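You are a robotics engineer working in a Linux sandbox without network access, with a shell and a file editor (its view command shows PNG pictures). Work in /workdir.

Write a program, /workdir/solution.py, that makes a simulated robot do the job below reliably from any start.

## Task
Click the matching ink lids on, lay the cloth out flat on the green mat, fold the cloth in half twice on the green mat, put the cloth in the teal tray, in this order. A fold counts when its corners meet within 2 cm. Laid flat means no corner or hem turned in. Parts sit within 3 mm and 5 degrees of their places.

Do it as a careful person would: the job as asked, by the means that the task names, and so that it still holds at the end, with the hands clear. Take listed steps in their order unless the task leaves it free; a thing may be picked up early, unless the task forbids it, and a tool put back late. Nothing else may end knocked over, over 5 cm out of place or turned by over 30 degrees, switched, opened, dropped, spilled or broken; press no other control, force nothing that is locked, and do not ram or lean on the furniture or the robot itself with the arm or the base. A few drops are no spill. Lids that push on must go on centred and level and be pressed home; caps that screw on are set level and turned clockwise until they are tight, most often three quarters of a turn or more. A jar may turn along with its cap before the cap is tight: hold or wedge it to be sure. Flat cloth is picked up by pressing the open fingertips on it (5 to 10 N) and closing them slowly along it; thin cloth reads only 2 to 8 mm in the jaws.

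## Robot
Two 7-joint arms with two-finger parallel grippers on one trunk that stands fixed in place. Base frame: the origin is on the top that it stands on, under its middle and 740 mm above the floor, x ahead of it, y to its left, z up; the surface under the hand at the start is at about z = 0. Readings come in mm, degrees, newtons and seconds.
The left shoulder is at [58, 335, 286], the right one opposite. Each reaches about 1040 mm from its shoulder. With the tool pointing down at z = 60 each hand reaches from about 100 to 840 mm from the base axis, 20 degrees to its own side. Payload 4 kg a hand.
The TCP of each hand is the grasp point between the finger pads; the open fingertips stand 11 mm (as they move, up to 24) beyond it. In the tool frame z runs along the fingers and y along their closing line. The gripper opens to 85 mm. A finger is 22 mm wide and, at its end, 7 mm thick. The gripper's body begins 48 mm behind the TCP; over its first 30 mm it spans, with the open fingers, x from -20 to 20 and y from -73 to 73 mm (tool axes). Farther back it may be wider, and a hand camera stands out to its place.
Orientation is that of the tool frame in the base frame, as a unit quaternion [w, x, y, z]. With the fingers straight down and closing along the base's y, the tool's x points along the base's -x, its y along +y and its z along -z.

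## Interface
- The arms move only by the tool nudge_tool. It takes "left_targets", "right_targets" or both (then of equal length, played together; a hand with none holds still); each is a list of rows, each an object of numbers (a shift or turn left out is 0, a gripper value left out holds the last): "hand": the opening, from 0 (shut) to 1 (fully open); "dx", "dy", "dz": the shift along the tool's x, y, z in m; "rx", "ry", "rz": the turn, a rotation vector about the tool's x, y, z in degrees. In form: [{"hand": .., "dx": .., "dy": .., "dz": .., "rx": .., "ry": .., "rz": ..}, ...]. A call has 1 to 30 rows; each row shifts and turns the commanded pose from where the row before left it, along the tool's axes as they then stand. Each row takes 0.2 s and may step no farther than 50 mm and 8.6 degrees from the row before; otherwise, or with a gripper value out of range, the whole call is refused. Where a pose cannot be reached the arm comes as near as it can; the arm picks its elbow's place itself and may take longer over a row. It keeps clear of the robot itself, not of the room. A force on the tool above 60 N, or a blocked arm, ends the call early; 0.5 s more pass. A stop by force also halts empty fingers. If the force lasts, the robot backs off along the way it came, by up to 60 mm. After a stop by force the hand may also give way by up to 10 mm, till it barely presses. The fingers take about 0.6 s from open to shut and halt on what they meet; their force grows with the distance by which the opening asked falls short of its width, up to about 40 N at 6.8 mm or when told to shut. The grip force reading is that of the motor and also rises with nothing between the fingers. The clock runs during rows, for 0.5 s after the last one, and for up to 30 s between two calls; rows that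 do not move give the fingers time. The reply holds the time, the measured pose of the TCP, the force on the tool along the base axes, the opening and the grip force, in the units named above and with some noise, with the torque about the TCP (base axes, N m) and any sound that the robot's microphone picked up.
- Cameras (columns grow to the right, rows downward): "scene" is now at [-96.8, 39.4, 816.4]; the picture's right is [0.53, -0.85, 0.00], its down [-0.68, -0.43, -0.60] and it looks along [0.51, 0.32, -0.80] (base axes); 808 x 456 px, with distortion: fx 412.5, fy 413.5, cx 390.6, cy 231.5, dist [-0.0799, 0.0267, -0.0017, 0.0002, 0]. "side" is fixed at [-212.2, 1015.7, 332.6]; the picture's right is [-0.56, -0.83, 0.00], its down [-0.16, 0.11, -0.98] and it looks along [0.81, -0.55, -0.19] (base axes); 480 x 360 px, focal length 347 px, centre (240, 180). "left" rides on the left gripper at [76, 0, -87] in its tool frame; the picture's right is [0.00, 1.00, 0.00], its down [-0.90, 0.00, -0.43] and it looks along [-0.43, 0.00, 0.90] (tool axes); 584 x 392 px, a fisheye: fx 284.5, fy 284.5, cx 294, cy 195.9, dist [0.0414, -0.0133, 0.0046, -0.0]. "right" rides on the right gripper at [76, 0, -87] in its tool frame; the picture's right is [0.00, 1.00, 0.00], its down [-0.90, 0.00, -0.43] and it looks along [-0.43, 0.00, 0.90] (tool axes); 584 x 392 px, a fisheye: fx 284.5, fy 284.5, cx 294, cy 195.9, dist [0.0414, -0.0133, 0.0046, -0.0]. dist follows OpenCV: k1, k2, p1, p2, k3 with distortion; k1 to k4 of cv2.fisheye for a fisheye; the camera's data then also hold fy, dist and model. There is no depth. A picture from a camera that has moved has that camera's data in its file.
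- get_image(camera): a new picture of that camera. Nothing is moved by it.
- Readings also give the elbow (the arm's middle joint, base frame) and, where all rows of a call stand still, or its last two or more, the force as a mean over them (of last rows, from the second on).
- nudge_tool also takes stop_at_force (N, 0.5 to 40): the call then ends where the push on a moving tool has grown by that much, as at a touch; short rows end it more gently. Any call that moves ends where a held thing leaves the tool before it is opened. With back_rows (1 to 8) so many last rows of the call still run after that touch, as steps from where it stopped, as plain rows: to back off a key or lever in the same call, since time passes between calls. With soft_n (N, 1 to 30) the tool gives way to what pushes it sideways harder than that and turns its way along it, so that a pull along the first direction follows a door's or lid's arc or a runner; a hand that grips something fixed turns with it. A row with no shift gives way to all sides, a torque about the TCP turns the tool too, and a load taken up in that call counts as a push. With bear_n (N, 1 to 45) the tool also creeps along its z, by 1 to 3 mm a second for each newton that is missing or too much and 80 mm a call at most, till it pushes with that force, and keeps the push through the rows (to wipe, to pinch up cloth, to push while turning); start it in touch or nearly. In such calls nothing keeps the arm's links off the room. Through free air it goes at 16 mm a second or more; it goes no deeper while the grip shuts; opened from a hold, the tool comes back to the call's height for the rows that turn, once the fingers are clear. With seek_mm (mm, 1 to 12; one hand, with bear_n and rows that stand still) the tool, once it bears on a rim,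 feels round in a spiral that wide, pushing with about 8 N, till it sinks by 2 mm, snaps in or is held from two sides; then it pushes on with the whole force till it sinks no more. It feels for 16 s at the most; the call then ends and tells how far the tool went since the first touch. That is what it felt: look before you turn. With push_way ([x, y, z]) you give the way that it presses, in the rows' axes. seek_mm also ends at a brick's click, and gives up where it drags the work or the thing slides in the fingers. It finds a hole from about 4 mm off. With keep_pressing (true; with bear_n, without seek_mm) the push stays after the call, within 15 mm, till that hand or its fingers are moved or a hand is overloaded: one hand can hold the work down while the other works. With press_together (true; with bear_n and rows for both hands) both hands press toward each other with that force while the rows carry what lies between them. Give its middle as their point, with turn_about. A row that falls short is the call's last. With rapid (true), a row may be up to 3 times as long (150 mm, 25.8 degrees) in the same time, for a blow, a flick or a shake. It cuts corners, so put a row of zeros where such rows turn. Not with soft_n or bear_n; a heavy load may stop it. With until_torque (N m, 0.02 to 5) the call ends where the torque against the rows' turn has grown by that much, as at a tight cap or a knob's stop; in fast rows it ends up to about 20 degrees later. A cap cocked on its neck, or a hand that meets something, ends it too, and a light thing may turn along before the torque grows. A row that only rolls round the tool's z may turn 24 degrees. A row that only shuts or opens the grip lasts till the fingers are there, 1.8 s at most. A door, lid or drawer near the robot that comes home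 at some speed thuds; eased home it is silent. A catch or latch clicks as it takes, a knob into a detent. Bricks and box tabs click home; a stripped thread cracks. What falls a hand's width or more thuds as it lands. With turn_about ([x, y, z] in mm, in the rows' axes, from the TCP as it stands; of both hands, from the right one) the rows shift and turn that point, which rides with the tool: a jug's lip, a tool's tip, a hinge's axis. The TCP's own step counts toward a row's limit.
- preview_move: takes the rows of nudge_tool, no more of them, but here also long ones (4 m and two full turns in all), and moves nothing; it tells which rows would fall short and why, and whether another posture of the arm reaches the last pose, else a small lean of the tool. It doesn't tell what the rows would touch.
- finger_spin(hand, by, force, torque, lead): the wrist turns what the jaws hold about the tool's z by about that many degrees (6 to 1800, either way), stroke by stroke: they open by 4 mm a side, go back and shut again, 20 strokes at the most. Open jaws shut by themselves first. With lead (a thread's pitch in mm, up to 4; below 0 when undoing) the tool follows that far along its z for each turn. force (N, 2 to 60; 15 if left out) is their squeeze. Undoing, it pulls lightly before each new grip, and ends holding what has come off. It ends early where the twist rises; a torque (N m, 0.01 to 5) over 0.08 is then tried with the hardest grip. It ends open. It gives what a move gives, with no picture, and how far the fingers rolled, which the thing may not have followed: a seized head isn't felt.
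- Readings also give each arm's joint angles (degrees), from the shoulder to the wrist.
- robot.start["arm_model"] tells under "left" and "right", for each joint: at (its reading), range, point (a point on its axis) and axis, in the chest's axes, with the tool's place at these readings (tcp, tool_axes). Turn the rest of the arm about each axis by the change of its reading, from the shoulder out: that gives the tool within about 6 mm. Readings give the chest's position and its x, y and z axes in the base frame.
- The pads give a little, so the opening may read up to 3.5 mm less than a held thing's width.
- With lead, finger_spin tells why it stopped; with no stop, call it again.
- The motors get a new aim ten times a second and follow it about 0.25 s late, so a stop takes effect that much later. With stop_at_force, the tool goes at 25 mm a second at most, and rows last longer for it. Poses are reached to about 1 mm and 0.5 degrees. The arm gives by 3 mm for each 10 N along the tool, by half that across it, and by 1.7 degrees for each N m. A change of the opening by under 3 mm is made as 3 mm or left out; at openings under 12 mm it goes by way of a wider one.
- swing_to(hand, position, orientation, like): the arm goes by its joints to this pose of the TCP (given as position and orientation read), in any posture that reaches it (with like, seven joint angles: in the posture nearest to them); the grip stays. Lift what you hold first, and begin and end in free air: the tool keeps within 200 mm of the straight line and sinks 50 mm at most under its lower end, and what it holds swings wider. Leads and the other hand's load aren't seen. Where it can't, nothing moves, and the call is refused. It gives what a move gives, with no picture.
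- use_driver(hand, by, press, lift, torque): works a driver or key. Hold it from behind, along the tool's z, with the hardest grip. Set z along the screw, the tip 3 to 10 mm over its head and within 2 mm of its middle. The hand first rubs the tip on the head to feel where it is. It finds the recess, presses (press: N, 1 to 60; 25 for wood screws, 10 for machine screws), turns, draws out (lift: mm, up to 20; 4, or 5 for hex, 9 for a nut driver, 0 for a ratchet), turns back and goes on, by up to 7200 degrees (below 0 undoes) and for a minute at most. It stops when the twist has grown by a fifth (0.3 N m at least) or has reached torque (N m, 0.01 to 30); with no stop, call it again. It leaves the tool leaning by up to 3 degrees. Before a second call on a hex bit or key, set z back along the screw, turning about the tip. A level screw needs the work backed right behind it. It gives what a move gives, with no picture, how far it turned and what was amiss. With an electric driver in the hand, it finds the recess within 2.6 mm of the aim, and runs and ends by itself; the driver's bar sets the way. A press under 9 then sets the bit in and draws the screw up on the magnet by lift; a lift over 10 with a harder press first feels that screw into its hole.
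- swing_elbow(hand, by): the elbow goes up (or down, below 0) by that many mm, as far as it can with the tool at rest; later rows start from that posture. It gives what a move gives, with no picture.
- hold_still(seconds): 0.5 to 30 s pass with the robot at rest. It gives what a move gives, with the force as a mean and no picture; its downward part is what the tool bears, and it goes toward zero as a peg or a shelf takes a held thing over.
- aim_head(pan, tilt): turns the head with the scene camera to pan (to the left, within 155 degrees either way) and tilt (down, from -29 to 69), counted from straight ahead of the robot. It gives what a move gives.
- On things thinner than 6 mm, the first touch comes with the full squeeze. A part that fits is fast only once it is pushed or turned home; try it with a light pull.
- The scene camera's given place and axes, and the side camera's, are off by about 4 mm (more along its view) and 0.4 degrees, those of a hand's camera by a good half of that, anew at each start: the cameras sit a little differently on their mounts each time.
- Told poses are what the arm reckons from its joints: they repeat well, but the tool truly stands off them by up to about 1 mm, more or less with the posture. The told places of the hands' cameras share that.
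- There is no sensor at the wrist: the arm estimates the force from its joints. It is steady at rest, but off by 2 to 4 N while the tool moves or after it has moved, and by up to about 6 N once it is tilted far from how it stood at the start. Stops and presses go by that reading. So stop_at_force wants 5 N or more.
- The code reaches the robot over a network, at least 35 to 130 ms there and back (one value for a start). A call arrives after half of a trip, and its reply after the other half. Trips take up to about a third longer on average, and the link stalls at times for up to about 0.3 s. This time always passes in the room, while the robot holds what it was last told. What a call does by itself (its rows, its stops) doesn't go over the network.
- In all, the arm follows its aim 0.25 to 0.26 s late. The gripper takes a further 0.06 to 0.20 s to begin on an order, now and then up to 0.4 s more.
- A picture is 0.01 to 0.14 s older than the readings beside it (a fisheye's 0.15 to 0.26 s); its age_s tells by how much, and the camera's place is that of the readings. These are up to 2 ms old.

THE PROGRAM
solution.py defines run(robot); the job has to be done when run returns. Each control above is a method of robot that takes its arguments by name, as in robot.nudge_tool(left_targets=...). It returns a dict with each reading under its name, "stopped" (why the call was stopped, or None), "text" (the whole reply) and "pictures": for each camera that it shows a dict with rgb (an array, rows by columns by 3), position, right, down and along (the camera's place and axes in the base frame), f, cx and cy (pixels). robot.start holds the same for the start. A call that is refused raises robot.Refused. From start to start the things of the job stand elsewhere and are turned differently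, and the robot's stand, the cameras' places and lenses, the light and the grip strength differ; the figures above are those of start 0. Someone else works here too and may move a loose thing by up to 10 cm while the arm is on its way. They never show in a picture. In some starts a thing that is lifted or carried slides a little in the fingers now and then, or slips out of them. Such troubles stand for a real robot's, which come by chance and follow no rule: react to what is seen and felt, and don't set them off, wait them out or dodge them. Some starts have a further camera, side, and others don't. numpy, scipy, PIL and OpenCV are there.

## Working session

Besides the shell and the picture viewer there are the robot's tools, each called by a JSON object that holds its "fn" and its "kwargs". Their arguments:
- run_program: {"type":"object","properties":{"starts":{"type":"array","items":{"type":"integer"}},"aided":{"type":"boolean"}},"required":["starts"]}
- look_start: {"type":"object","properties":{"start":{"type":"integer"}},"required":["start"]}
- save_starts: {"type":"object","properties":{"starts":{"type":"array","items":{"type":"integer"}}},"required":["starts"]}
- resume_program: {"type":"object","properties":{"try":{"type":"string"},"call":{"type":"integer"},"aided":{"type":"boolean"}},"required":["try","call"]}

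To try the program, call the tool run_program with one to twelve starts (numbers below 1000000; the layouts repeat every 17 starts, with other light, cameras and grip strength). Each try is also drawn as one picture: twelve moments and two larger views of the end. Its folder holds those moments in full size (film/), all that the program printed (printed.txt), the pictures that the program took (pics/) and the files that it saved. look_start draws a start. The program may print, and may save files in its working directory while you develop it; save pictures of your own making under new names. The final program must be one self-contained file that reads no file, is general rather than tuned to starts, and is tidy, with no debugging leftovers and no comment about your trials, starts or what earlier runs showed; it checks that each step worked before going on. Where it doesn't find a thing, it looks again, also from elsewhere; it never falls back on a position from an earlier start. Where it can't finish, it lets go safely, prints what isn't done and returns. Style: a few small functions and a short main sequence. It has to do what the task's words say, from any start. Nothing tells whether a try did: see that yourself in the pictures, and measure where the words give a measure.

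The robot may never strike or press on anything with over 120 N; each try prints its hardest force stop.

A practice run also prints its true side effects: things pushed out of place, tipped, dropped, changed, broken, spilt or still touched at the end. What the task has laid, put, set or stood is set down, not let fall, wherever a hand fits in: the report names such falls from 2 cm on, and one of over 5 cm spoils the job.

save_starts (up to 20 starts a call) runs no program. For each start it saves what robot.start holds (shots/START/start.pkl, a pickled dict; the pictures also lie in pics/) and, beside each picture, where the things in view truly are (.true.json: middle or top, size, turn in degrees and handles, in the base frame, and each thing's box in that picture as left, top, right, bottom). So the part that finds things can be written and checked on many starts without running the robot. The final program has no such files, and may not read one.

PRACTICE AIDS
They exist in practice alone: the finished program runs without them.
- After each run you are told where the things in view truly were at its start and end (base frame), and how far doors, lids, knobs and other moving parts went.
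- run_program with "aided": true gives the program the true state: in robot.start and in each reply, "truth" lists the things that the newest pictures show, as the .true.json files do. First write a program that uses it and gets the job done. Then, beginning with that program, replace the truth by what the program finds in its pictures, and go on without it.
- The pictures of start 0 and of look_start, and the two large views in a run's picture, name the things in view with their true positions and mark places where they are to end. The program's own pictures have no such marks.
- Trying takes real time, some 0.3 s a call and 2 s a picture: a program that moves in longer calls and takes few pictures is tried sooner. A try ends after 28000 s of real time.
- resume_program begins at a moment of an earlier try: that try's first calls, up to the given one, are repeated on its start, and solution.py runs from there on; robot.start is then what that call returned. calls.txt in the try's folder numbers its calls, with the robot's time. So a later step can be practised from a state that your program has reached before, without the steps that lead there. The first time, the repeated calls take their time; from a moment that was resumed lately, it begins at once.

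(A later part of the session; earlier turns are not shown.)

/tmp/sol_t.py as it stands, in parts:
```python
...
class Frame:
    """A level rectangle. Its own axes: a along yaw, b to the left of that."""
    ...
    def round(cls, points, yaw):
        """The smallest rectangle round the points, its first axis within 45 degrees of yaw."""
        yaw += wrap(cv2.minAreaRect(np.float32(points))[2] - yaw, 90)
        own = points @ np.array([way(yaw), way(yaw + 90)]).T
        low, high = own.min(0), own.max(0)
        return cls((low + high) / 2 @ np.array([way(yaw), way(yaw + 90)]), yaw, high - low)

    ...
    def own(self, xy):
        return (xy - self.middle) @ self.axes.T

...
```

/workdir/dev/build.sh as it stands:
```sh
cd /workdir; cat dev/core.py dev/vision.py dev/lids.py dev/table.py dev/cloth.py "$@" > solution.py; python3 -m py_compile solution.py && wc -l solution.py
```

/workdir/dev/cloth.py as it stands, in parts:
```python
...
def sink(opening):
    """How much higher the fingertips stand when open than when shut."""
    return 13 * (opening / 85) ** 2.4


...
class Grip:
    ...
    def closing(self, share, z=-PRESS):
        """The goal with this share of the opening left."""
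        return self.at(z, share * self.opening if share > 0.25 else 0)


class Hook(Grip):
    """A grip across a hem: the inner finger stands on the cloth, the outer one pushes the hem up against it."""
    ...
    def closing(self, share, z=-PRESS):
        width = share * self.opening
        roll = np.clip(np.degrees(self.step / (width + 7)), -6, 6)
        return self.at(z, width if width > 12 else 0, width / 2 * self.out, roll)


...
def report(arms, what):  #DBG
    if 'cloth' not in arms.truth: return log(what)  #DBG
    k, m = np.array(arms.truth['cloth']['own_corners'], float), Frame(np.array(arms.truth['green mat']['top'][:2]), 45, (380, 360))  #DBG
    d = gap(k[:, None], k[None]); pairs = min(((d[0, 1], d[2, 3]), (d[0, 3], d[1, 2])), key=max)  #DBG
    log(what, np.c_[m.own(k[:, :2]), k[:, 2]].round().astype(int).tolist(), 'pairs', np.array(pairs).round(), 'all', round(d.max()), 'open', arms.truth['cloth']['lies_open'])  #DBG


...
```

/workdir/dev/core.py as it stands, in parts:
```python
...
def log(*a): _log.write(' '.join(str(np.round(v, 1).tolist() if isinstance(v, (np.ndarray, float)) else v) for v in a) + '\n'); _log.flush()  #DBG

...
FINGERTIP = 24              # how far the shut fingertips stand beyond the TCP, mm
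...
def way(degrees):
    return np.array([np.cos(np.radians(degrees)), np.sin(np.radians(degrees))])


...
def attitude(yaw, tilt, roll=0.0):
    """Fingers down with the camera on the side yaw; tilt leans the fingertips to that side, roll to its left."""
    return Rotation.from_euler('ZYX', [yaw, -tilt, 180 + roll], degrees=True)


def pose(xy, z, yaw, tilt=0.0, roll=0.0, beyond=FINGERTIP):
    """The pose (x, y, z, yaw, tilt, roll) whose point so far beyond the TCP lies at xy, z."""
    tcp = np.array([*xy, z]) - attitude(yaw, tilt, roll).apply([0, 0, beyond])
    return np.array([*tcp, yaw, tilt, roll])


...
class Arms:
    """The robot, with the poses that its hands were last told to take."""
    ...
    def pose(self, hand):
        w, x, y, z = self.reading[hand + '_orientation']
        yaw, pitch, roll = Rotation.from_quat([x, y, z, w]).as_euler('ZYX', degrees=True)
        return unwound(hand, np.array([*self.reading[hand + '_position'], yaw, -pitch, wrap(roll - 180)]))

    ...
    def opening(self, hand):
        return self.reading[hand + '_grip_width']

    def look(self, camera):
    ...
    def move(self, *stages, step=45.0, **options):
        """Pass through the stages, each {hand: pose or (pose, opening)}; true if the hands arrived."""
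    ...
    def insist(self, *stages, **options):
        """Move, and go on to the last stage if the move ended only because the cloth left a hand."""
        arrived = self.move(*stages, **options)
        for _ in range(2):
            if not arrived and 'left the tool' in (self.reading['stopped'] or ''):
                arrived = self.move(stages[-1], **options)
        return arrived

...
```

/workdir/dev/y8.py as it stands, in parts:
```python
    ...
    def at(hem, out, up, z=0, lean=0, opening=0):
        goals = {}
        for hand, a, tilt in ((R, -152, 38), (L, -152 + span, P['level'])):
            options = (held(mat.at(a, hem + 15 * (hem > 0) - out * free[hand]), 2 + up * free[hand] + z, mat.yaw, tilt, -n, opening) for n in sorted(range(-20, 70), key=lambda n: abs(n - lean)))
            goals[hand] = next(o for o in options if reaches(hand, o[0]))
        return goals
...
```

```bash
cd /workdir; for f in y4 y8 y9 m1; do echo "=== $f"; cat dev/$f.py; done; cat dev/table.py; cat dev/vision.py
```

```text
=== y4


P = dict(peek=True)
def true_corners(arms):
    return np.array(arms.truth['cloth']['own_corners'], float)[:, :2]

def by_place(mat, k):
    own = mat.own(k)
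    return k[[(own @ s).argmax() for s in ((-1, -1), (1, -1), (1, 1), (-1, 1))]]

def fold_first(arms, mat, c):
    near, far = (c[0] + c[3]) / 2, (c[1] + c[2]) / 2
    along = unit(far - near)
    grips = [Grip(R, near + 20 * along, heading(along), 0, 50), Grip(L, far - 14 * along, heading(along), 0, 50)]
    span, drop = gap(grips[0].xy, grips[1].xy), gap(c[0], c[3]) / 2 - 25
    if not pinch(arms, grips): return
    arms.look(L)
    def at(a, z, turn=90, opening=0, least=0):
        goals = {}
        for hand, side in ((R, -1), (L, 1)):
            xy = mat.at(a, 0) + side * span / 2 * way(mat.yaw + turn)
            goals[hand] = leaning(hand, xy, z, mat.yaw + turn, opening, least)
        return goals
    end = -178 + 25
    arms.insist({g.hand: g.at(drop + 35) for g in grips}, step=30)
    arms.insist(at(-30, drop + 35, 30), at(-30, drop + 35, 60), at(end + drop + 22, drop + 25), step=30)
    peek(arms, 'hang')
    arms.insist(at(end + drop + 15, drop + 8), at(end + drop - 25, drop - 10), at(end + 45, 50, least=30), at(end + 10, 16, least=45), at(end, 8, least=45), step=16)
    peek(arms, 'down')
    arms.insist(at(end, 8, opening=18, least=45))
    arms.insist(at(end - 22, 30, opening=18, least=45), at(end - 22, 120, opening=18, least=30), step=15)

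def fold_second(arms, mat, c):
    right = unit(c[0] + c[1] - c[2] - c[3])
    along = way(heading(right) + 90)
    bite = 42
    hooks = [Hook(R, c[0] + 20 * along, right, heading(along), bite, 1.2), Hook(L, c[1] - 16 * along, right, heading(along), bite, 1.2)]
    if not pinch(arms, hooks): return
    arms.look(L)
    length = 275
    drop = length - bite
    at = lambda x, z, opening=0, shift=0: {h.hand: (over(h.hand, h.xy + shift - (x - bite) * right, z - sink(opening), h.yaw, h.tilt), opening) for h in hooks}
    x0 = 70
    arms.insist(at(bite + 20, 80), at(bite + 100, 200), at(x0 + 20, drop + 25), at(x0 - 25, drop + 22), step=30)
    peek(arms, 'hang')
    arms.insist(at(x0 - 20, drop + 8), at(x0 + 25, drop - 12), at(x0 + length / 2 + 20, drop - length / 2 - 5), step=18)
    peek(arms, 'lower'); arms.look(L)
    k = np.array(arms.truth['cloth']['own_corners'], float); free = k[np.argsort(k[:, 2])[:2], :2].mean(0)
    shift = free - c[1]
    log('NOTE shift', mat.axes @ shift)
    arms.insist(at(length / 2 - 25, drop - length / 2 - 12, 0, shift), at(bite + 25, 45, 0, shift), at(bite, 12, 0, shift), step=18)
    peek(arms, 'end'); arms.look(L)
    arms.insist(at(bite - 8, 12, 20, shift)); arms.insist(at(bite - 22, 12, 48, shift)); arms.look(L)
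    arms.insist(at(bite - 22, 60, 48, shift), at(bite - 22, 60, 0, shift)); peek(arms, 'open'); arms.look(L)
    arms.insist(at(28, 35, 0, shift), at(16, 5, 0, shift), at(16, 60, 0, shift), step=10); arms.look(L)

def run(robot):
    global PRESS
    arms = Arms(robot); arms.look('scene')
    mat = Frame(np.array(arms.truth['green mat']['top'][:2]), 45, (380, 360))
    report(arms, 'STAGE')
    fold_first(arms, mat, by_place(mat, true_corners(arms)))
    strip = find_cloth(arms, mat, mat.at(-100, 0), 400, 6)
    report(arms, 'STAGE STRIP')
    fold_second(arms, mat, named_corners(strip, mat))
    packet = find_cloth(arms, mat, mat.at(-100, 0), 330, 8)
    report(arms, 'STAGE PACKET'); arms.look('side')
=== y8


P = dict(peek=True, rise=70, tips=8, deepL=42, deepR=30, level=8, inset=20)
def held(xy, z, bar, splay, lean, opening=0):
    """Fingertips at xy, their lowest corner at z; the tool tilted along the bar, then leant about it."""
    turn = Rotation.from_rotvec(np.r_[way(bar), 0] * -lean, degrees=True) * attitude(bar, splay)
    low = np.abs(turn.as_matrix()[2, :2]) @ (11, opening / 2 + 6)
    turned, pitch, roll = turn.as_euler('ZYX', degrees=True)
    return pose(xy, z + low - sink(opening), turned, -pitch, wrap(roll - 180)), opening

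def run(robot):
    arms = Arms(robot); arms.look('scene')
    mat = Frame(np.array(arms.truth['green mat']['top'][:2]), 45, (380, 360))
    report(arms, 'STAGE')
    r, l = Grip(R, mat.at(-152, -8), 45, 33, 56, 4), Grip(L, mat.at(-34, -8), 47, -18, 42, 4)
    at = lambda share, z=P['tips'] - 4: {L: l.closing(share, z)}
    arms.move(at(1, 110))
    pinch(arms, [r]); arms.look(R)
    arms.move(at(1, 40), at(1), step=25); arms.look(L)
    arms.insist({R: r.at(40, 0, 3 * way(45))}, step=15); arms.look(L); peek(arms, 'tent')
    arms.insist({R: r.at(P['rise'], 0, 8 * way(45))}, step=15); arms.look(L); peek(arms, 'tent')
    arms.insist(*map(at, (0.8, 0.6, 0.4, 0, 0))); arms.look(L); log('GRIP', arms.opening(R), arms.opening(L), l.tilt)
    for _ in range(3):
        if arms.opening(L) < 6: break
        arms.insist({L: l.at(P['tips'] - 4, 20)}); arms.insist(at(0)); arms.look(L); log('GRIP again', arms.opening(L))
    span = np.linalg.norm(np.subtract(arms.tip(R), arms.tip(L)))
    span = np.sqrt(span ** 2 - (P['deepL'] - P['deepR']) ** 2); log('NOTE span', span)
    free = {R: 137 - P['deepR'], L: 137 - P['deepL']}
    def at(hem, out, up, z=0, lean=0, opening=0):
        goals = {}
        for hand, a, tilt in ((R, -152, 38), (L, -152 + span, P['level'])):
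            options = (held(mat.at(a, hem + 15 * (hem > 0) - out * free[hand]), 2 + up * free[hand] + z, mat.yaw, tilt, -n, opening) for n in sorted(range(-20, 70), key=lambda n: abs(n - lean)))
            goals[hand] = next(o for o in options if reaches(hand, o[0]))
        return goals
    arms.insist(at(-8, 0, 1, -35), step=15); arms.look(L); peek(arms, 'low')
    arms.insist(at(-8, 0, 1, 25), step=20); arms.look(L); peek(arms, 'up')
    arms.insist(at(160, 0, 1, 25, 12), step=30); peek(arms, 'hang')
    arms.insist(at(155, 0, 1, 6, 12), at(120, 0.25, 0.85, 0, 15), step=14); peek(arms, 'touch'); arms.look(L)
    arms.insist(at(100, 0.6, 0.55, 0, 25), at(95, 0.9, 0.2, 0, 45), at(95, 1, 0, 8, 45), step=14); peek(arms, 'down'); arms.look(L)
    arms.insist(at(95, 1, 0, 8, 45, 24))
    arms.insist(at(60, 1, 0, 45, 45, 24), at(60, 1, 0, 120, 20, 24), step=15)
    packet = find_cloth(arms, mat, mat.at(-100, 30), 330, 8)
    report(arms, 'STAGE PACKET'); arms.look('side')
=== y9


P = dict(peek=True, bite=32, lean=55)
def held(xy, z, bar, splay, lean, opening=0):
    """Fingertips at xy, their lowest corner at z; the tool tilted along the bar, then leant about it."""
    turn = Rotation.from_rotvec(np.r_[way(bar), 0] * -lean, degrees=True) * attitude(bar, splay)
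    low = np.abs(turn.as_matrix()[2, :2]) @ (11, opening / 2 + 6)
    turned, pitch, roll = turn.as_euler('ZYX', degrees=True)
    return pose(xy, z + low - sink(opening), turned, -pitch, wrap(roll - 180)), opening

def run(robot):
    arms = Arms(robot); arms.look('scene')
    mat = Frame(np.array(arms.truth['green mat']['top'][:2]), 45, (380, 360))
    report(arms, 'STAGE')
    right = -way(135); bite = P['bite']
    hooks = [Hook(R, mat.at(-140, -146), right, 45, bite, 1.2), Hook(L, mat.at(-42, -147), right, 45, bite, 1.2)]
    hooks[0].tilt = 42
    log('NOTE', [h.tilt for h in hooks])
    at = lambda share, z=-PRESS: {g.hand: g.closing(share, z) for g in hooks}
    arms.move(at(1, 110), at(1, 50)); arms.move(at(1, 14), at(1), step=25); arms.look(L); arms.look(R)
    arms.insist(*map(at, np.linspace(0.9, 0, 10)), at(0)); arms.look(L); arms.look(R); log('GRIP', arms.opening(R), arms.opening(L))
    b0, b1 = -146 + bite, 128.5 - bite + 3
    def on(share, z, lean, opening=0, b=0):
        goals = {}
        for h, a0, a1 in zip(hooks, (-140, -42), (-136, -30)):
            xy = mat.at(a0 + share * (a1 - a0), b0 + share * (b1 - b0) + b)
            options = (held(xy, z, 45, t, lean, opening) for t in range(int(h.tilt), 75))
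            goals[h.hand] = next(o for o in options if reaches(h.hand, o[0]))
        return goals
    arms.insist(on(0.02, 30, 0), on(0.12, 60, 0), step=15); peek(arms, 'lift'); arms.look(L)
    arms.insist(on(0.3, 85, 5), on(0.5, 88, 20), step=15); peek(arms, 'top')
    arms.insist(on(0.72, 62, 35), on(0.9, 28, P['lean']), on(1, 9, P['lean']), step=15); peek(arms, 'end'); arms.look(L)
    arms.insist(on(1, 9, P['lean'], 16))
    arms.insist(on(1, 33, P['lean'], 16, 36), on(1, 100, 30, 16, 45), step=12); peek(arms, 'free')
    packet = find_cloth(arms, mat, mat.at(-100, 50), 330, 8)
    report(arms, 'STAGE PACKET'); arms.look('side')
=== m1


P = {}
def run(robot):
    arms = Arms(robot)
    pick = lambda *v: v[arms.rng.integers(len(v))]
    P.update(passes=5, rounds=6, inset=18, opening=46, slack=17, tilt=25, release=60, peek=True,
             inset1=pick(22, 36, 48), bite1=pick(28, 32), brush1=pick(11, 13), aside=pick(0, 12, 22), bite2=pick(33, 38), brush2=pick(13, 15), bite3=58, lay=pick(135, 122))
    P['show'] = ('inset1', 'bite1', 'brush1', 'aside', 'bite2', 'brush2', 'lay')
    log('PARAM', P)
    try:
        mat = find_green(arms, 'mat', 2, (300, 460))
        block = find_block(arms, mat.at(-260, 70))
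        cloth = find_cloth(arms, mat, mat.at(-300, -130), 430, 8)
        block = clear_mat(arms, mat, block, cloth)
        cloth = lay_flat(arms, mat, block, cloth)
        report(arms, 'STAGE FLAT')
        fold_first(arms, mat, cloth)
        strip = find_cloth(arms, mat, mat.at(-20, 70), 400, 6)
        report(arms, 'STAGE STRIP')
        arms.look('side')
        fold_second(arms, mat, strip)
        packet = find_cloth(arms, mat, mat.at(-90, 70), 330, 8)
        report(arms, 'STAGE PACKET')
        arms.look('scene')
        tray = green_thing(look_down(arms, mat.at(320, 40), mat.yaw, 400), mat.at(320, 40), 26, (170, 270))
        move_to_tray(arms, mat, tray, packet)
        look_down(arms, tray.middle, mat.yaw, 400)
        report(arms, 'STAGE TRAY')
    except Trouble as t:
        log('FAILED', t)


# ---------------------------------------------------------------- mat, tray and cloth in pictures

class Frame:
    """A level rectangle. Its own axes: a along yaw, b to the left of that."""

    def __init__(self, middle, yaw, size):
        self.middle, self.yaw, self.size = np.asarray(middle, float), yaw, np.asarray(size, float)
        self.axes = np.array([way(yaw), way(yaw + 90)])

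    @classmethod
    def round(cls, points, yaw):
        """The smallest rectangle round the points, its first axis within 45 degrees of yaw."""
        yaw += wrap(cv2.minAreaRect(np.float32(points))[2] - yaw, 90)
        own = points @ np.array([way(yaw), way(yaw + 90)]).T
        low, high = own.min(0), own.max(0)
        return cls((low + high) / 2 @ np.array([way(yaw), way(yaw + 90)]), yaw, high - low)

    def at(self, a, b):
        return self.middle + np.array([a, b]) @ self.axes

    def own(self, xy):
        return (xy - self.middle) @ self.axes.T

    def outside(self, xy):
        """How far points lie outside the rectangle; below 0 within it."""
        return (np.abs(self.own(xy)) - self.size / 2).max(-1)


def green_thing(picture, near, z, sides):
    """The green or teal rectangle with sides in that range whose top is at height z, or None."""
    view = View(picture, near, 450, z, 2.0)
    green = view.seen & (view.redness < -0.1) & (view.blueness > 1.3 * view.redness)
    for least in (21, 3):
        for part in view.blobs(view.tidied(green, 5, least), 3e3, 2e5):
            frame = Frame.round(view.xy[part], heading(view.xy[part].mean(0)))
            if sides[0] < frame.size.min() and frame.size.max() < sides[1]:
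                log('   green', frame.middle, frame.yaw, frame.size)  #DBG
                return frame


def cloth_mask(view, mat):
    """The largest pale patch on the table that has neither the wood's colour nor the mat's."""
    a, b = np.moveaxis(mat.own(view.xy), 2, 0)
    table = view.seen & (b < mat.size[1] / 2 + 20) & (b > -400) & (a < 440)
    chroma = np.dstack([view.redness, view.blueness])
    wood = np.median(chroma[table & view.coloured('wood')], 0)
    green = table & (view.redness < -0.15)
    green = np.median(chroma[green], 0) if green.sum() > 500 else wood - (0.6, -0.2)
    pale = table & (view.blueness > 0.6 * wood[1]) & (view.redness > 0.4 * green[0]) & (view.redness < wood[0] + 0.1)
    core = view.blobs(view.tidied(pale & (view.blueness < 0.15), 1, 25), 3000, 2e5)
    if not core:
        return None
    off = gap(chroma, np.median(chroma[core[0]], 0))
    mask = table & (off < np.minimum(0.6 * gap(chroma, wood), gap(chroma, green))) & (off < 0.3)
    labels, _ = ndimage.label(ndimage.binary_fill_holes(view.tidied(view.tidied(mask, 1, 5), 5, 9)))
    mask = labels == np.bincount(labels[core[0] & (labels > 0)], minlength=2).argmax()
    beyond = mat.outside(view.xy)
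    return mask & (beyond < -4) if (mask & (beyond > 0)).sum() * view.grain ** 2 < 600 else mask


class Cloth:
    """The outline of the cloth as seen from above."""

    def __init__(self, view, mask):
        self.view, self.mask = view, mask
        line = max(cv2.findContours(mask.astype(np.uint8), cv2.RETR_EXTERNAL, cv2.CHAIN_APPROX_NONE)[0], key=len)[:, 0]
        self.outline = view.xy[line[:, 1], line[:, 0]]
        self.middle, self.area = view.xy[mask].mean(0), mask.sum() * view.grain ** 2
        self.whole = not (ndimage.binary_dilation(mask, iterations=3) & ~ndimage.binary_erosion(view.seen)).any()

    def within(self, tip, depth):
        """The place on the cloth so far in from a tip of its outline."""
        near = self.view.xy[self.mask & (gap(self.view.xy, tip) < 45)]
        return tip + depth * unit(near.mean(0) - tip)

    def squareness(self, tip):
        """How well the outline at a tip matches a square corner, from 0 to 1."""
        inward = heading(self.within(tip, 1) - tip)
        rays = self.view.xy - (tip - 3 * way(inward))
        near = np.linalg.norm(rays, axis=2) < 70
        wedge = (rays @ way(inward - 45) > 0) & (rays @ way(inward + 45) > 0)
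        return (near & wedge & self.mask).sum() / (near & (wedge | self.mask)).sum()

    def corners(self):
        """The four points of the outline that span most, counterclockwise."""
        hull = cv2.approxPolyDP(cv2.convexHull(np.float32(self.outline)), 2, True)[:, 0]
        return np.array(max(combinations(hull, 4), key=lambda four: cv2.contourArea(np.array(four))), float)

    def horns(self):
        """The two tips on either side of the deepest bay of the outline."""
        ends = np.sort(cv2.convexHull(np.float32(self.outline), returnPoints=False)[:, 0])
        stretches = [self.outline.take(range(i, j + 1), 0, mode='wrap') for i, j in zip(ends, [*ends[1:], ends[0] + len(self.outline)])]
        depth = lambda s: np.abs((s - s[0]) @ way(heading(s[-1] - s[0]) + 90)).max()
        bay = max(stretches, key=lambda s: depth(s) + min(gap(s[0], s[-1]) - 130, 0))
        return bay[[0, -1]]


# ---------------------------------------------------------------- seeing

HUES = {'red': (-28, 28, 0.28), 'green': (-143, -100, 0.12), 'blue': (115, 185, 0.12),
        'mat': (-178, -143, 0.2), 'wood': (-100, -32, 0.17)}   # from, to, least saturation


def project(picture, points):
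    """The pixels at which a picture shows these points; NaN for those behind the camera."""
    rays = np.asarray(points, float) - picture['position']
    x, y, z = (rays @ np.asarray(picture[axis]) for axis in ('right', 'down', 'along'))
    k = list(picture.get('dist', [0] * 5))
    z = np.where(z > 1, z, np.nan)
    if picture.get('model') == 'fisheye':
        r = np.hypot(x, y) + 1e-9
        t = np.arctan2(r, z)
        scale = t * np.polyval([*k[3::-1], 1], t * t) / r
        u, v = x * scale, y * scale
    else:
        x, y = x / z, y / z
        r2 = np.where(x * x + y * y < 3, x * x + y * y, np.nan)
        scale = np.polyval([k[4], k[1], k[0], 1], r2)
        u = x * scale + 2 * k[2] * x * y + k[3] * (r2 + 2 * x * x)
        v = y * scale + 2 * k[3] * x * y + k[2] * (r2 + 2 * y * y)
    return picture['cx'] + picture['f'] * u, picture['cy'] + picture.get('fy', picture['f']) * v


class View:
    """A picture redrawn as a map of the level plane at height z, round a centre."""

    def __init__(self, picture, centre, half, z, grain=1.0):
        self.eye, self.z, self.grain = np.asarray(picture['position'], float), z, grain
        self.origin = np.asarray(centre[:2], float) - half
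        ticks = np.arange(0, 2 * half, grain)
        self.xy = self.origin + np.dstack(np.meshgrid(ticks, ticks))
        u, v = project(picture, np.dstack([self.xy, np.full(self.xy.shape[:2], z)]))
        u, v = (np.nan_to_num(c, nan=-9).astype(np.float32) for c in (u, v))
        rgb = cv2.GaussianBlur(picture['rgb'].astype(np.float32), (0, 0), 0.6)
        self.rgb = cv2.remap(rgb, u, v, cv2.INTER_LINEAR)
        self.seen = (u > 1) & (v > 1) & (u < rgb.shape[1] - 2) & (v < rgb.shape[0] - 2)
        if picture.get('model') == 'fisheye':
            du, dv = (u - picture['cx']) / picture['f'], (v - picture['cy']) / picture['f']
            self.seen &= (np.hypot(du, dv) < 1.03) & ((dv < 0.11) | ((abs(du) < 0.28) & (dv < 0.5)))
        r, self.light, b = np.moveaxis(np.log(self.rgb + 4), 2, 0)
        self.redness, self.blueness = r - self.light, b - self.light

    def coloured(self, name):
        low, high, least = HUES[name]
        hue = np.degrees(np.arctan2(self.blueness, self.redness))
        return (self.seen & ((hue - low) % 360 < high - low) & (self.rgb.max(2) > 25)
                & (np.hypot(self.redness, self.blueness) > least))

    def disc(self, diameter):
        return cv2.getStructuringElement(cv2.MORPH_ELLIPSE, (int(diameter / self.grain) | 1,) * 2)

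    def tidied(self, mask, bridge, least):
        """The mask without gaps under bridge mm and without parts thinner than least mm."""
        mask = cv2.morphologyEx(mask.astype(np.uint8), cv2.MORPH_CLOSE, self.disc(bridge))
        return cv2.morphologyEx(mask, cv2.MORPH_OPEN, self.disc(least)) > 0

    def blobs(self, mask, smallest, largest):
        """The connected parts of a mask whose area in square mm is in the range, large ones first."""
        labels, count = ndimage.label(mask)
        areas = np.bincount(labels.ravel(), minlength=count + 1) * self.grain ** 2
        return [labels == i for i in np.argsort(-areas) if i and smallest <= areas[i] <= largest]

    def at(self, mask, xy):
        """The values of a map at these places."""
        col, line = np.moveaxis((np.asarray(xy) - self.origin) / self.grain, -1, 0)
        return ndimage.map_coordinates(mask.astype(np.float32), [np.atleast_1d(line), np.atleast_1d(col)], order=1)

    def drawn(self, xy, z):
        """Where the map shows a point that is at height z."""
        return self.eye[:2] + (xy - self.eye[:2]) * (self.eye[2] - self.z) / (self.eye[2] - z)

    def inside(self, points):
        """How far each place of the map lies within the hull of the points, in mm."""
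        hull = cv2.convexHull(np.float32(points))[:, 0]
        sides = np.roll(hull, -1, 0) - hull
        inward = sides[:, ::-1] * [-1, 1] / (np.linalg.norm(sides, axis=1, keepdims=True) + 1e-9)
        return (self.xy @ inward.T - (hull * inward).sum(1)).min(2)


def rectangle(centre, yaw, length, width):
    return np.array([centre + a * length / 2 * way(yaw) + b * width / 2 * way(yaw + 90)
                     for a, b in ((1, 1), (-1, 1), (-1, -1), (1, -1))])
```

```bash
cd /workdir; cat dev/seq.py dev/tv.py dev/story.py dev/grid.py; ls; ls -d */ | head -100; cat dev/lids.py
```

```text
# python3 dev/seq.py SIZE run... : all looks of resumed runs (close left looks show the fingertips); prints the PEEK/STAGE/GRIP lines
import pickle,cv2,numpy as np,sys,glob,re
sys.path.insert(0,'/workdir/dev'); from geo import project
from top import top
S=int(sys.argv[1]); rows=[]
def crop(f):
    pic,truth,rd=pickle.load(open(f,'rb')); c=truth['cloth']
    if f.endswith(('left.pkl','right.pkl')):
        if pic['position'][2]>300: return cv2.resize(top(f,170,340/S),(S,S))
        im=pic['rgb'][:,:,::-1].copy(); uv=project(pic,np.array(c['own_corners'],float))
        for i,q in enumerate(uv):
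            if np.all(np.abs(q)<2000): pt=tuple(q.round().astype(int).tolist()); cv2.circle(im,pt,1,(0,0,255),-1); cv2.putText(im,str(i),(pt[0]+4,pt[1]),0,0.35,(0,0,255),1)
        im=cv2.resize(im[110:350,174:414] if pic['position'][2]<190 else im[0:392,98:490],(S,S),interpolation=cv2.INTER_CUBIC)
    else:
        uv=project(pic,np.array(c['own_corners']+[c['centre']],float)); m=uv[-1]
        rr=max(np.abs(uv-m).max()*1.3,55); s=S/(2*rr)
        im=cv2.warpAffine(pic['rgb'][:,:,::-1],np.array([[s,0,S/2-s*m[0]],[0,s,S/2-s*m[1]]]),(S,S),flags=cv2.INTER_CUBIC)
        for i,q in enumerate(uv[:4]):
            pt=tuple(((q-m)*s+S/2).astype(int).tolist()); cv2.circle(im,pt,2,(0,0,255),-1); cv2.putText(im,str(i),(pt[0]+4,pt[1]),0,0.45,(0,0,255),1)
    cv2.putText(im,f[5:8]+' '+f.split('look')[1][:-4],(4,14),0,0.45,(0,255,255),1); return im
n=1800//S
for r in sys.argv[2:]:
    d=glob.glob(f'runs/{r}*')[0]
    for l in open(d+'/log.txt'):
        if re.match('PEEK|STAGE|GRIP|FAILED|NOTE',l): print(l.rstrip().replace('np.float64','').replace(', ',','))
        elif 'stopped in' in l or 'leant' in l or 'short' in l: print(l[:8],l[l.index("['") if "['" in l else l.index('["'):][:170])
        elif 'resync' in l: print(l.rstrip())
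    ims=[crop(f) for f in sorted(glob.glob(d+'/look*')) if not f.endswith('001_scene.pkl')]
    ims+=[ims[0]*0]*(-len(ims)%n); rows+=[np.hstack(ims[i:i+n]) for i in range(0,len(ims),n)]
cv2.imwrite('/tmp/a.png',np.vstack(rows))
# python3 dev/tv.py SIZE half z run_start:look:a:b ... : top view in the mat's axes with a 10 mm grid (a up, b left)
import sys,pickle,numpy as np,cv2,glob
sys.path.insert(0,'/workdir/dev'); from geo import project
S,half,z=int(sys.argv[1]),float(sys.argv[2]),float(sys.argv[3]); ims=[]
ax=np.array([[1,1],[-1,1]])/2**.5
for spec in sys.argv[4:]:
    r,n,*ab=spec.split(':'); f=glob.glob(f'/workdir/runs/{r}*/look{int(n):03d}_*.pkl')[0]
    pic,truth,rd=pickle.load(open(f,'rb')); m=np.array(truth['green mat']['top'][:2]); cs=np.array(truth['cloth']['own_corners'],float)
    c=np.array(ab,float) if ab else (np.array(rd['left_position'][:2])-m)@ax.T
    t=np.linspace(half,-half,S); A,B=np.meshgrid(t+c[0],t+c[1],indexing='ij')
    xy=m+A[...,None]*ax[0]+B[...,None]*ax[1]; uv=project(pic,np.dstack([xy,np.full(A.shape,z)]).reshape(-1,3)).reshape(S,S,2).astype('f')
    im=cv2.remap(pic['rgb'][:,:,::-1].copy(),uv[...,0],uv[...,1],cv2.INTER_CUBIC).astype(float)
    im=(255*np.clip(im/np.percentile(im,99.5),0,1)**1.6).astype(np.uint8)
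    px=lambda v,i:int((half-(v-c[i]))*S/(2*half)); st=10 if half<70 else 20
    for v in range(-400,400,st):
        cv2.line(im,(0,px(v,0)),(8,px(v,0)),(0,255,255),1); cv2.putText(im,str(v),(10,px(v,0)+4),0,0.35,(0,255,255),1)
        cv2.line(im,(px(v,1),S-8),(px(v,1),S),(0,255,255),1); cv2.putText(im,str(v),(px(v,1)-10,S-10),0,0.33,(0,255,255),1)
    e=np.array(pic['position'])
    for i,q in enumerate(cs):
        o=(e[:2]+(q[:2]-e[:2])*(e[2]-z)/(e[2]-q[2])-m)@ax.T; p=[px(o[1],1),px(o[0],0)]
        cv2.circle(im,p,2,(0,0,255),-1); cv2.putText(im,f'{i}:{q[2]:.0f}',(p[0]+4,p[1]),0,0.4,(0,0,255),1)
    cv2.putText(im,spec,(50,14),0,0.45,(0,255,255),1); ims.append(im)
n=min(len(ims),1800//S); ims+=[ims[0]*0]*(-len(ims)%n)
cv2.imwrite('/tmp/a.png',np.vstack([np.hstack(ims[i:i+n]) for i in range(0,len(ims),n)]))
# python3 dev/story.py RUN : short account of each start
import sys,glob,re,ast,numpy as np
for d in sorted(glob.glob(f'runs/{sys.argv[1]}_*'),key=lambda d:int(d.split('start')[1])):
    if len(sys.argv)>2 and d.split('start')[1] not in sys.argv[2].split(','): continue
    out=[];last=None;n=0
    for l in open(d+'/log.txt'):
        m=re.match(r'\[(\d+)\]',l)
        if m: n=m.group(1)
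        if l.startswith('PARAM'): P=ast.literal_eval(l[6:]); out.append(' '.join(f'{k}={v if not isinstance(v,list) else str(v[-1]).replace(" ","")}' for k,v in P.items() if k in P.get('show',P))+'\n   ')
        elif 'picture left' in l and '[[' in l:
            m=re.search(r'(\[\[.*\]\]) (\S+) (\S+)',l); last=np.array(eval(m.group(1)))
        elif l.startswith('   cloth'): out.append(f"{n}:{l.split(']')[1].split()[0]}")
        elif l.startswith('PASS'): out.append('P'+{'[-1.0, 0.0]':'-a','[1.0, 0.0]':'+a','[0.0, 1.0]':'+b','[0.0, -1.0]':'-b'}[re.match(r'PASS (\[.*?\])',l).group(1).replace('-0.0','0.0')])
        elif l.startswith('GRIP'): out.append('g'+'/'.join(re.findall(r'(?:GRIP |\[\(|, \()([\d.]+)',l)))
        elif 'left the tool' in l: out.append('SLIP')
        elif 'leant' in l or 'blocked' in l or '60 N' in l and 'passed' in l: out.append('KNOCK@'+n)
        elif l.startswith('STAGE') or l.startswith('FAILED'):
            out.append(l.strip().replace('STAGE ','\n    ').replace(', ',',').replace('.0',''))
    print(d.split('_')[1],' '.join(out))
# one row per start: python3 dev/grid.py 036 [cams] [size] [starts] [skip]
import sys,glob,pickle,os,re,numpy as np,cv2
sys.path.insert(0,'/workdir/dev')
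from geo import project
from top import top
run=sys.argv[1]; cams=sys.argv[2].split(','); S=int(sys.argv[3])
dirs=[f'runs/{run}_start{s}' for s in sys.argv[4].split(',')] if len(sys.argv)>4 and sys.argv[4]!='-' else sorted(glob.glob(f'runs/{run}_*'),key=lambda d:int(d.split('start')[1]))
sl=slice(*[int(x) if x else None for x in sys.argv[5].split(':')]) if len(sys.argv)>5 else slice(None)
half=int(sys.argv[6]) if len(sys.argv)>6 else 220
def crop(f):
    cam,truth,_=pickle.load(open(f,'rb')); c=truth['cloth']
    if f.endswith('left.pkl'): return cv2.resize(top(f,half,2*half/S),(S,S))
    uv=project(cam,np.array(c['own_corners']+[c['centre']],float)); m=uv[-1]
    r=max(np.abs(uv-m).max()*1.25,60); s=S/(2*r)
    im=cv2.warpAffine(cam['rgb'][:,:,::-1],np.array([[s,0,S/2-s*m[0]],[0,s,S/2-s*m[1]]]),(S,S),flags=cv2.INTER_CUBIC)
    for i,q in enumerate(uv[:4]):
        pt=tuple(((q-m)*s+S/2).astype(int).tolist()); cv2.circle(im,pt,2,(0,0,255),-1); cv2.putText(im,str(i),(pt[0]+4,pt[1]),0,0.45,(0,0,255),1)
    lab=f.split('/')[-2][9:]+' '+os.path.basename(f)[4:-4]
    cv2.putText(im,lab,(4,14),0,0.45,(0,0,0),3); cv2.putText(im,lab,(4,14),0,0.45,(0,255,255),1); return im
rows=[[crop(f) for f in [f for f in sorted(glob.glob(d+'/look*')) if f[:-4].split('_')[-1] in cams][sl]] for d in dirs]
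rows=[r for r in rows if r]; n=max(map(len,rows)); per=max(1,(1700//S)//n)
rows=[r+[r[0]*0]*(n-len(r)) for r in rows]
while len(rows)%per: rows.append([rows[0][0]*0]*n)
cv2.imwrite('/tmp/a.png',np.vstack([np.hstack(sum(rows[i:i+per],[])) for i in range(0,len(rows),per)]))
__pycache__
dev
pics
runs
shots
solution.py
start0
__pycache__/
dev/
pics/
runs/
shots/
start0/


# ---------------------------------------------------------------- the ink lids

COLOURS = ('red', 'green', 'blue')
LID = ((39, 0), (39, 16))                    # outlines as squares: side and height, mm
PAD = ((39, 10), (39, 17), (29, 25.5))
LID_ON_PAD = ((39, 10), (39, 33))
BLOCK = (190, 56)
PAD_PITCH = 65
PAD_RISE = 17                                # a seated lid is this much higher than a lying one


class Ink:
    """The places of the pads and of the loose lids, by colour."""

    def __init__(self, pads, lids):
        self.pads, self.lids = pads, lids
        first, last = max(combinations(pads.values(), 2), key=lambda ends: gap(*ends))
        self.middle, self.yaw = (first + last) / 2, heading(last - first)

    def from_block(self, points):
        """How far points lie outside the block, in mm; below 0 on it."""
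        over = np.abs((points - self.middle) @ np.array([way(self.yaw), way(self.yaw + 90)]).T) - (95, 28)
        return over.max(-1)

    def room(self, points, colour):
        """How near the points come to the block or to a lid of another colour."""
        others = [gap(points, xy).min() - 24 for c, xy in self.lids.items() if c != colour]
        return min([self.from_block(points).min(), *others])


def colour_spots(view, colour):
    """The middle of each patch of an ink colour, and how clearly it shows the dark rim of a pad."""
    lines = cv2.morphologyEx(np.log(view.rgb.max(2) + 4), cv2.MORPH_BLACKHAT, view.disc(11))
    patches = view.blobs(view.tidied(view.tidied(view.coloured(colour), 1, 3), 7, 13), 450, 4200)
    inner = lambda middle: gap(view.xy, middle) < 17
    middles = [view.xy[patch].mean(0) for patch in patches]
    return [(middle, np.percentile(lines[inner(middle)], 92)) for middle in middles]


def row_misfit(spots):
    """How far three spots are from being the row of pads, in mm."""
    first, middle, last = min(((a, b, c) for i in range(3) for a, b, c in [np.roll(spots, i, 0)]),
                              key=lambda r: gap((r[0] + r[2]) / 2, r[1]))
    return gap((first + last) / 2, middle) + abs(gap(first, last) - 2 * PAD_PITCH) / 2


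def ink_things(picture, z=17):
    """The pads and lids that a picture shows, or None if it doesn't show the row of pads."""
    view = View(picture, (450, 350), 400, z, 1.5)
    spots = [colour_spots(view, colour) for colour in COLOURS]
    cost = lambda three: row_misfit([s[0] for s in three]) - 10 * min(sum(s[1] for s in three), 1)
    pads = min(product(*spots), key=cost, default=None)
    if pads is None or row_misfit([s[0] for s in pads]) > 14:
        return None
    lids = {colour: min((s for s in found if s is not pad), key=lambda s: gap(s[0], pad[0]))[0]
            for colour, found, pad in zip(COLOURS, spots, pads) if len(found) > 1}
    return Ink({colour: pad[0] for colour, pad in zip(COLOURS, pads)}, lids)


def fit_square(picture, colour, near, shape):
    """Place and yaw of the thing of this colour and shape that a close picture shows near a place."""
    view = View(picture, near, 60, shape[-1][1], 1.0)
    patches = view.blobs(view.tidied(view.coloured(colour), 7, 9), 500, 4200)
    if not patches:
        return None
    patch = view.inside(view.xy[min(patches, key=lambda p: gap(view.xy[p].mean(0), near))]) > -0.5
    other = np.any([view.coloured(name) for name in HUES if name != colour], 0)
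    votes = patch * 1.0 - (other & ~patch) - 0.15 * ~patch

    def cover(p):
        corners = [view.drawn(rectangle(p[:2], p[2], side, side), z) for side, z in shape]
        return np.clip(view.inside(np.vstack(corners)) / 1.5 + 0.5, 0, 1)

    loss = lambda p: -(cover(p) * votes).sum()
    start = min((np.r_[view.xy[patch].mean(0), yaw] for yaw in range(0, 90, 10)), key=loss)
    best = optimize.minimize(loss, start, method='Nelder-Mead', options={
        'initial_simplex': start + np.vstack([np.zeros(3), np.diag([3, 3, 6])]), 'xatol': 0.1, 'fatol': 0.2}).x
    covered = cover(best) > 0.5
    fit_square.q = ((covered & patch).sum() / covered.sum(), (covered & patch).sum() / patch.sum(), view.seen[covered].mean())  #DBG
    log('   fit', colour, best, np.round(fit_square.q, 2).tolist())  #DBG
    whole = view.seen[covered].mean() > 0.97 and (covered & patch).sum() > 0.5 * covered.sum()
    return (best[:2], best[2]) if whole else None


def find_ink(arms, colour=None):
    """Look for the pads, and for the lid of a colour, from one place after another."""
    found = None
    for xy, z, yaw in (((450, 420), 260, 20), ((470, 300), 280, -10), ((400, 480), 230, 50)):
        arms.go(L, raised(arms.aim[L], 130), pose(xy, z, yaw))
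        for camera in ('scene', L):
            ink = ink_things(arms.look(camera))
            log('   ink', ink and (np.round(list(ink.pads.values())).tolist(), {c: np.round(v).tolist() for c, v in ink.lids.items()}))  #DBG
            if ink and colour in (None, *ink.lids):
                return ink
            found = ink or found
    if not found:
        raise Trouble('the ink pads cannot be found')
    return found


def raised(p, z):
    return np.array([*p[:2], max(p[2], z), *p[3:]])


def lid_pose(xy, rise, yaw, tilt):
    """The pose of a hand that holds a lid whose foot is at the height rise."""
    return pose(xy, rise + 10 + 11 * abs(np.sin(np.radians(tilt))), yaw, tilt, beyond=15)


def lid_grasp(ink, colour, xy, yaws):
    """The yaw at the lid, the yaw at its pad and the tilt for both: in reach, with room for the fingers."""
    options = []
    for yaw, pad_yaw in product(yaws, (ink.yaw, ink.yaw + 180)):
        fingers = np.vstack([rectangle(xy + side * way(yaw + 90), yaw, 22, 9) for side in (-31, 31)])
        tilt = next((t for t in range(0, -36, -1) if reaches(L, lid_pose(xy, 0, yaw, t))
                     and reaches(L, lid_pose(ink.pads[colour], PAD_RISE, pad_yaw, t))), None)
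        if tilt is not None:
            tight = max(0, 5 - ink.room(fingers, colour))
            options.append((3 * tight - tilt + 0.05 * (abs(wrap(yaw - 20)) + abs(wrap(pad_yaw - 20))), yaw, pad_yaw, tilt))
    if not options:
        raise Trouble(f'the {colour} lid lies out of reach')
    return min(options)[1:]


def close_look(arms, colour, shape, xy, yaw, tilt):
    """Hover short of a place and fit the square thing there, from a second spot if need be."""
    for back, aside in ((42, 0), (30, 20), (55, -20)):
        if not arms.go(L, lid_pose(xy - back * way(yaw) + aside * way(yaw + 90), 45, yaw, tilt)):
            raise Trouble(f'the hand was stopped near the {colour} lid or pad')
        found = fit_square(arms.look(L), colour, xy, shape)
        if found:
            return found
    raise Trouble(f'the {colour} lid or pad is no longer where it was')


def pick_lid(arms, ink, colour):
    """Take the lid by two sides; returns the yaw and tilt with which it goes on its pad."""
    xy = ink.lids.get(colour, ink.pads[colour])
    rise = 20 if ink.from_block(xy) < -5 else 0
    shape = [(side, z + rise) for side, z in LID]
    yaw, _, tilt = lid_grasp(ink, colour, xy, [heading(xy - SHOULDER[L][:2])])
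    arms.go(L, (lid_pose(xy, 90, yaw, tilt), 52))
    for _ in range(4):
        seen, turn = close_look(arms, colour, shape, xy, yaw, tilt)
        better, pad_yaw, tilt = lid_grasp(ink, colour, seen, turn + 90 * np.arange(4))
        steady = gap(seen, xy) < 8 and abs(wrap(better - yaw)) < 8
        xy, yaw = seen, better
        if steady:
            break
    arms.go(L, lid_pose(xy, rise + 24, yaw, tilt))
    if not arms.go(L, lid_pose(xy, rise, yaw, tilt), step=5, stop_at_force=9):
        arms.go(L, arms.aim[L] + [0, 0, 2, 0, 0, 0])
    arms.go(L, (arms.aim[L], 0))
    if not holds_lid(arms):
        raise Trouble(f'the {colour} lid was missed')
    return pad_yaw, tilt


def holds_lid(arms):
    return 35 < arms.opening(L) < 43


def carry_lid(arms, xy, yaw, tilt):
    """Carry the lid low, just clear of the other things."""
    above = lid_pose(xy, 45, yaw, tilt)
    arms.go(L, raised(arms.aim[L], above[2]), above, step=30)
    if not holds_lid(arms):
        raise Trouble('a lid slipped from the fingers')


def press_lid(arms, xy, yaw, tilt):
    """Lower the lid onto its pad, feel for the fit and press; true if it clicked home."""
    arms.go(L, lid_pose(xy, 38, yaw, tilt), lid_pose(xy, PAD_RISE + 13, yaw, tilt), step=15)
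    arms.heard = ''
    arms.go(L, lid_pose(xy, PAD_RISE - 3, yaw, tilt), step=2, stop_at_force=6)
    downward = attitude(yaw, tilt).inv().apply([0, 0, -1]).tolist()
    entered = lambda: arms.pose(L)[2] < lid_pose(xy, PAD_RISE + 5, yaw, tilt)[2]
    plain, seek = {}, {'seek_mm': 6}
    for manner in (plain, seek, plain) if entered() or 'snap' in arms.heard else (seek, plain):
        arms.nudge({L: [{}] * 8}, bear_n=20, push_way=downward, **manner)
        arms.ease(L)
        if 'snap' in arms.heard:
            return True
    return False


def set_lid_aside(arms, ink, colour, yaw, tilt):
    """Put the lid down on a free spot beside the block, where it settles level."""
    spots = [ink.middle + a * way(ink.yaw) + b * way(ink.yaw + 90) for a in (0, -50, 50) for b in (-75, 75)]
    spot = max(spots, key=lambda xy: (reaches(L, lid_pose(xy, 0, yaw, tilt)), wrap(heading(xy - ink.middle) - 45) > 0,
                                      ink.room(xy[None], colour)))
    carry_lid(arms, spot, yaw, tilt)
    arms.go(L, lid_pose(spot, 0, yaw, tilt), step=5, stop_at_force=6)


def put_lid_on(arms, colour):
    ink = find_ink(arms, colour)
    yaw, tilt = pick_lid(arms, ink, colour)
    pad = ink.pads[colour]
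    try:
        for _ in range(2):
            carry_lid(arms, pad - 42 * way(yaw), yaw, tilt)
            pad, turn = close_look(arms, colour, PAD, pad, yaw, tilt)
            yaw += wrap(turn - yaw, 90)
            if holds_lid(arms) and press_lid(arms, pad, yaw, tilt):
                return
        raise Trouble(f'the {colour} lid did not click')
    except Trouble:
        if holds_lid(arms):
            set_lid_aside(arms, ink, colour, yaw, tilt)
        raise


def let_go_of_lid(arms):
    arms.go(L, (arms.aim[L], 54))
    arms.go(L, raised(arms.aim[L], 100))


def put_lids_on(arms):
    for colour in COLOURS:
        for tries_left in range(5, -1, -1):
            try:
                put_lid_on(arms, colour)
                break
            except Trouble as trouble:
                log('TROUBLE', trouble)  #DBG
                if not tries_left:
                    raise
            finally:
                let_go_of_lid(arms)
    return find_ink(arms)
```

```bash
cd /workdir; cat > dev/z1.py <<'EOF'


P = dict(peek=True)
def tips(arms, hand):
    p = arms.pose(hand); w = arms.opening(hand); A = attitude(*p[3:])
    return [p[:3] + A.apply([0, s * (w / 2 + 3), FINGERTIP - sink(w)]) for s in (-1, 1)]

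def run(robot):
    arms = Arms(robot); arms.look('scene')
    mat = Frame(np.array(arms.truth['green mat']['top'][:2]), 45, (380, 360))
    report(arms, 'STAGE')
    for hem, out in ((mat.at(-30, -147), -way(135)), (mat.at(-30, 129), way(135))):
        h = Hook(L, hem, out, 45, 32, 1.6)
        sign = np.sign(h.step)
        arms.move({L: h.closing(1, 110)}, {L: h.closing(1, 30)})
        def show(what):
            t = sorted(tips(arms, L), key=lambda q: q[:2] @ out)
            log('NOTE', what, 'inner %.2f outer %.2f' % (t[0][2], t[1][2]), 'b', [round(mat.own(q[:2])[1], 1) for q in t], 'roll %.2f of %.2f' % (arms.pose(L)[5], arms.aim[L][5]), 'F', arms.reading['left_force'], 'T', arms.reading['left_ft_torque'], arms.opening(L))
        for roll in (0, 2, 3.5, 5, 8):
            arms.move({L: h.at(6, h.opening, h.opening / 2 * out, sign * roll)}); show(f'free {roll}')
            arms.move({L: h.at(-8, h.opening, h.opening / 2 * out, sign * roll)}, step=8); show(f'press {roll}')
            if roll == 3.5:
                arms.move({L: h.at(-16, h.opening, h.opening / 2 * out, sign * roll)}, step=8); show(f'hard {roll}')
        arms.move({L: h.closing(1, 6)}); arms.move({L: h.closing(1)}, step=8); arms.look(L); show('start')
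        for shares in ((0.9, 0.8, 0.7), (0.6, 0.5), (0.4, 0.3), (0.2, 0.1, 0)):
            arms.insist(*({L: h.closing(s)} for s in shares)); show(str(shares)); arms.look(L); report(arms, 'PEEK')
        arms.insist({L: h.at(35)}, step=15); arms.look(L); report(arms, 'PEEK lifted')
        arms.insist({L: h.at(2)}, step=15); arms.insist({L: h.closing(1, 2)}); arms.insist({L: h.closing(1, 100)})
EOF
bash dev/build.sh dev/z1.py
```

```text
1086 solution.py
```

{"fn": "resume_program", "kwargs": {"try": "061_start8", "call": 57, "aided": true}}

```text
start 8: the program ran to its end; ended at 192 s after 57 calls; force stops 0; side effects: none; picture: runs/072_start8/film.png
truly, at the start (base frame, mm): ink pad block middle [417.0, 302.0, 13.0], turned -133.0 degrees; red ink pad lid middle [298.0, 323.0, 8.0], turned 101.0 degrees; green ink pad lid middle [417.0, 412.0, 8.0], turned 107.0 degrees; blue ink pad lid middle [339.0, 392.0, 8.0], turned -154.0 degrees; cloth middle [592.0, 162.0, 18.0], its own corners [[632.0, 98.0, 1.0], [537.0, 74.0, 1.0], [471.0, 209.0, 1.0], [685.0, 295.0, 20.0]], 32% lying open; green mat top [677.0, 500.0, 2.0], turned -135.0 degrees; cloth tray top [893.0, 745.0, 4.0], turned -135.0 degrees
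truly, at the end (base frame, mm): ink pad block middle [417.0, 302.0, 13.0], turned -133.0 degrees; red ink pad lid middle [298.0, 323.0, 8.0], turned 101.0 degrees; green ink pad lid middle [417.0, 412.0, 8.0], turned 107.0 degrees; blue ink pad lid middle [339.0, 392.0, 8.0], turned -154.0 degrees; cloth middle [621.0, 436.0, 6.0], its own corners [[590.0, 578.0, 5.0], [757.0, 389.0, 9.0], [759.0, 396.0, 6.0], [590.0, 579.0, 3.0]], 48% lying open; green mat top [677.0, 500.0, 2.0], turned -135.0 degrees; cloth tray top [893.0, 745.0, 4.0], turned -135.0 degrees; teal tray middle [893.0, 745.0, 13.0], turned -135.0 degrees
```

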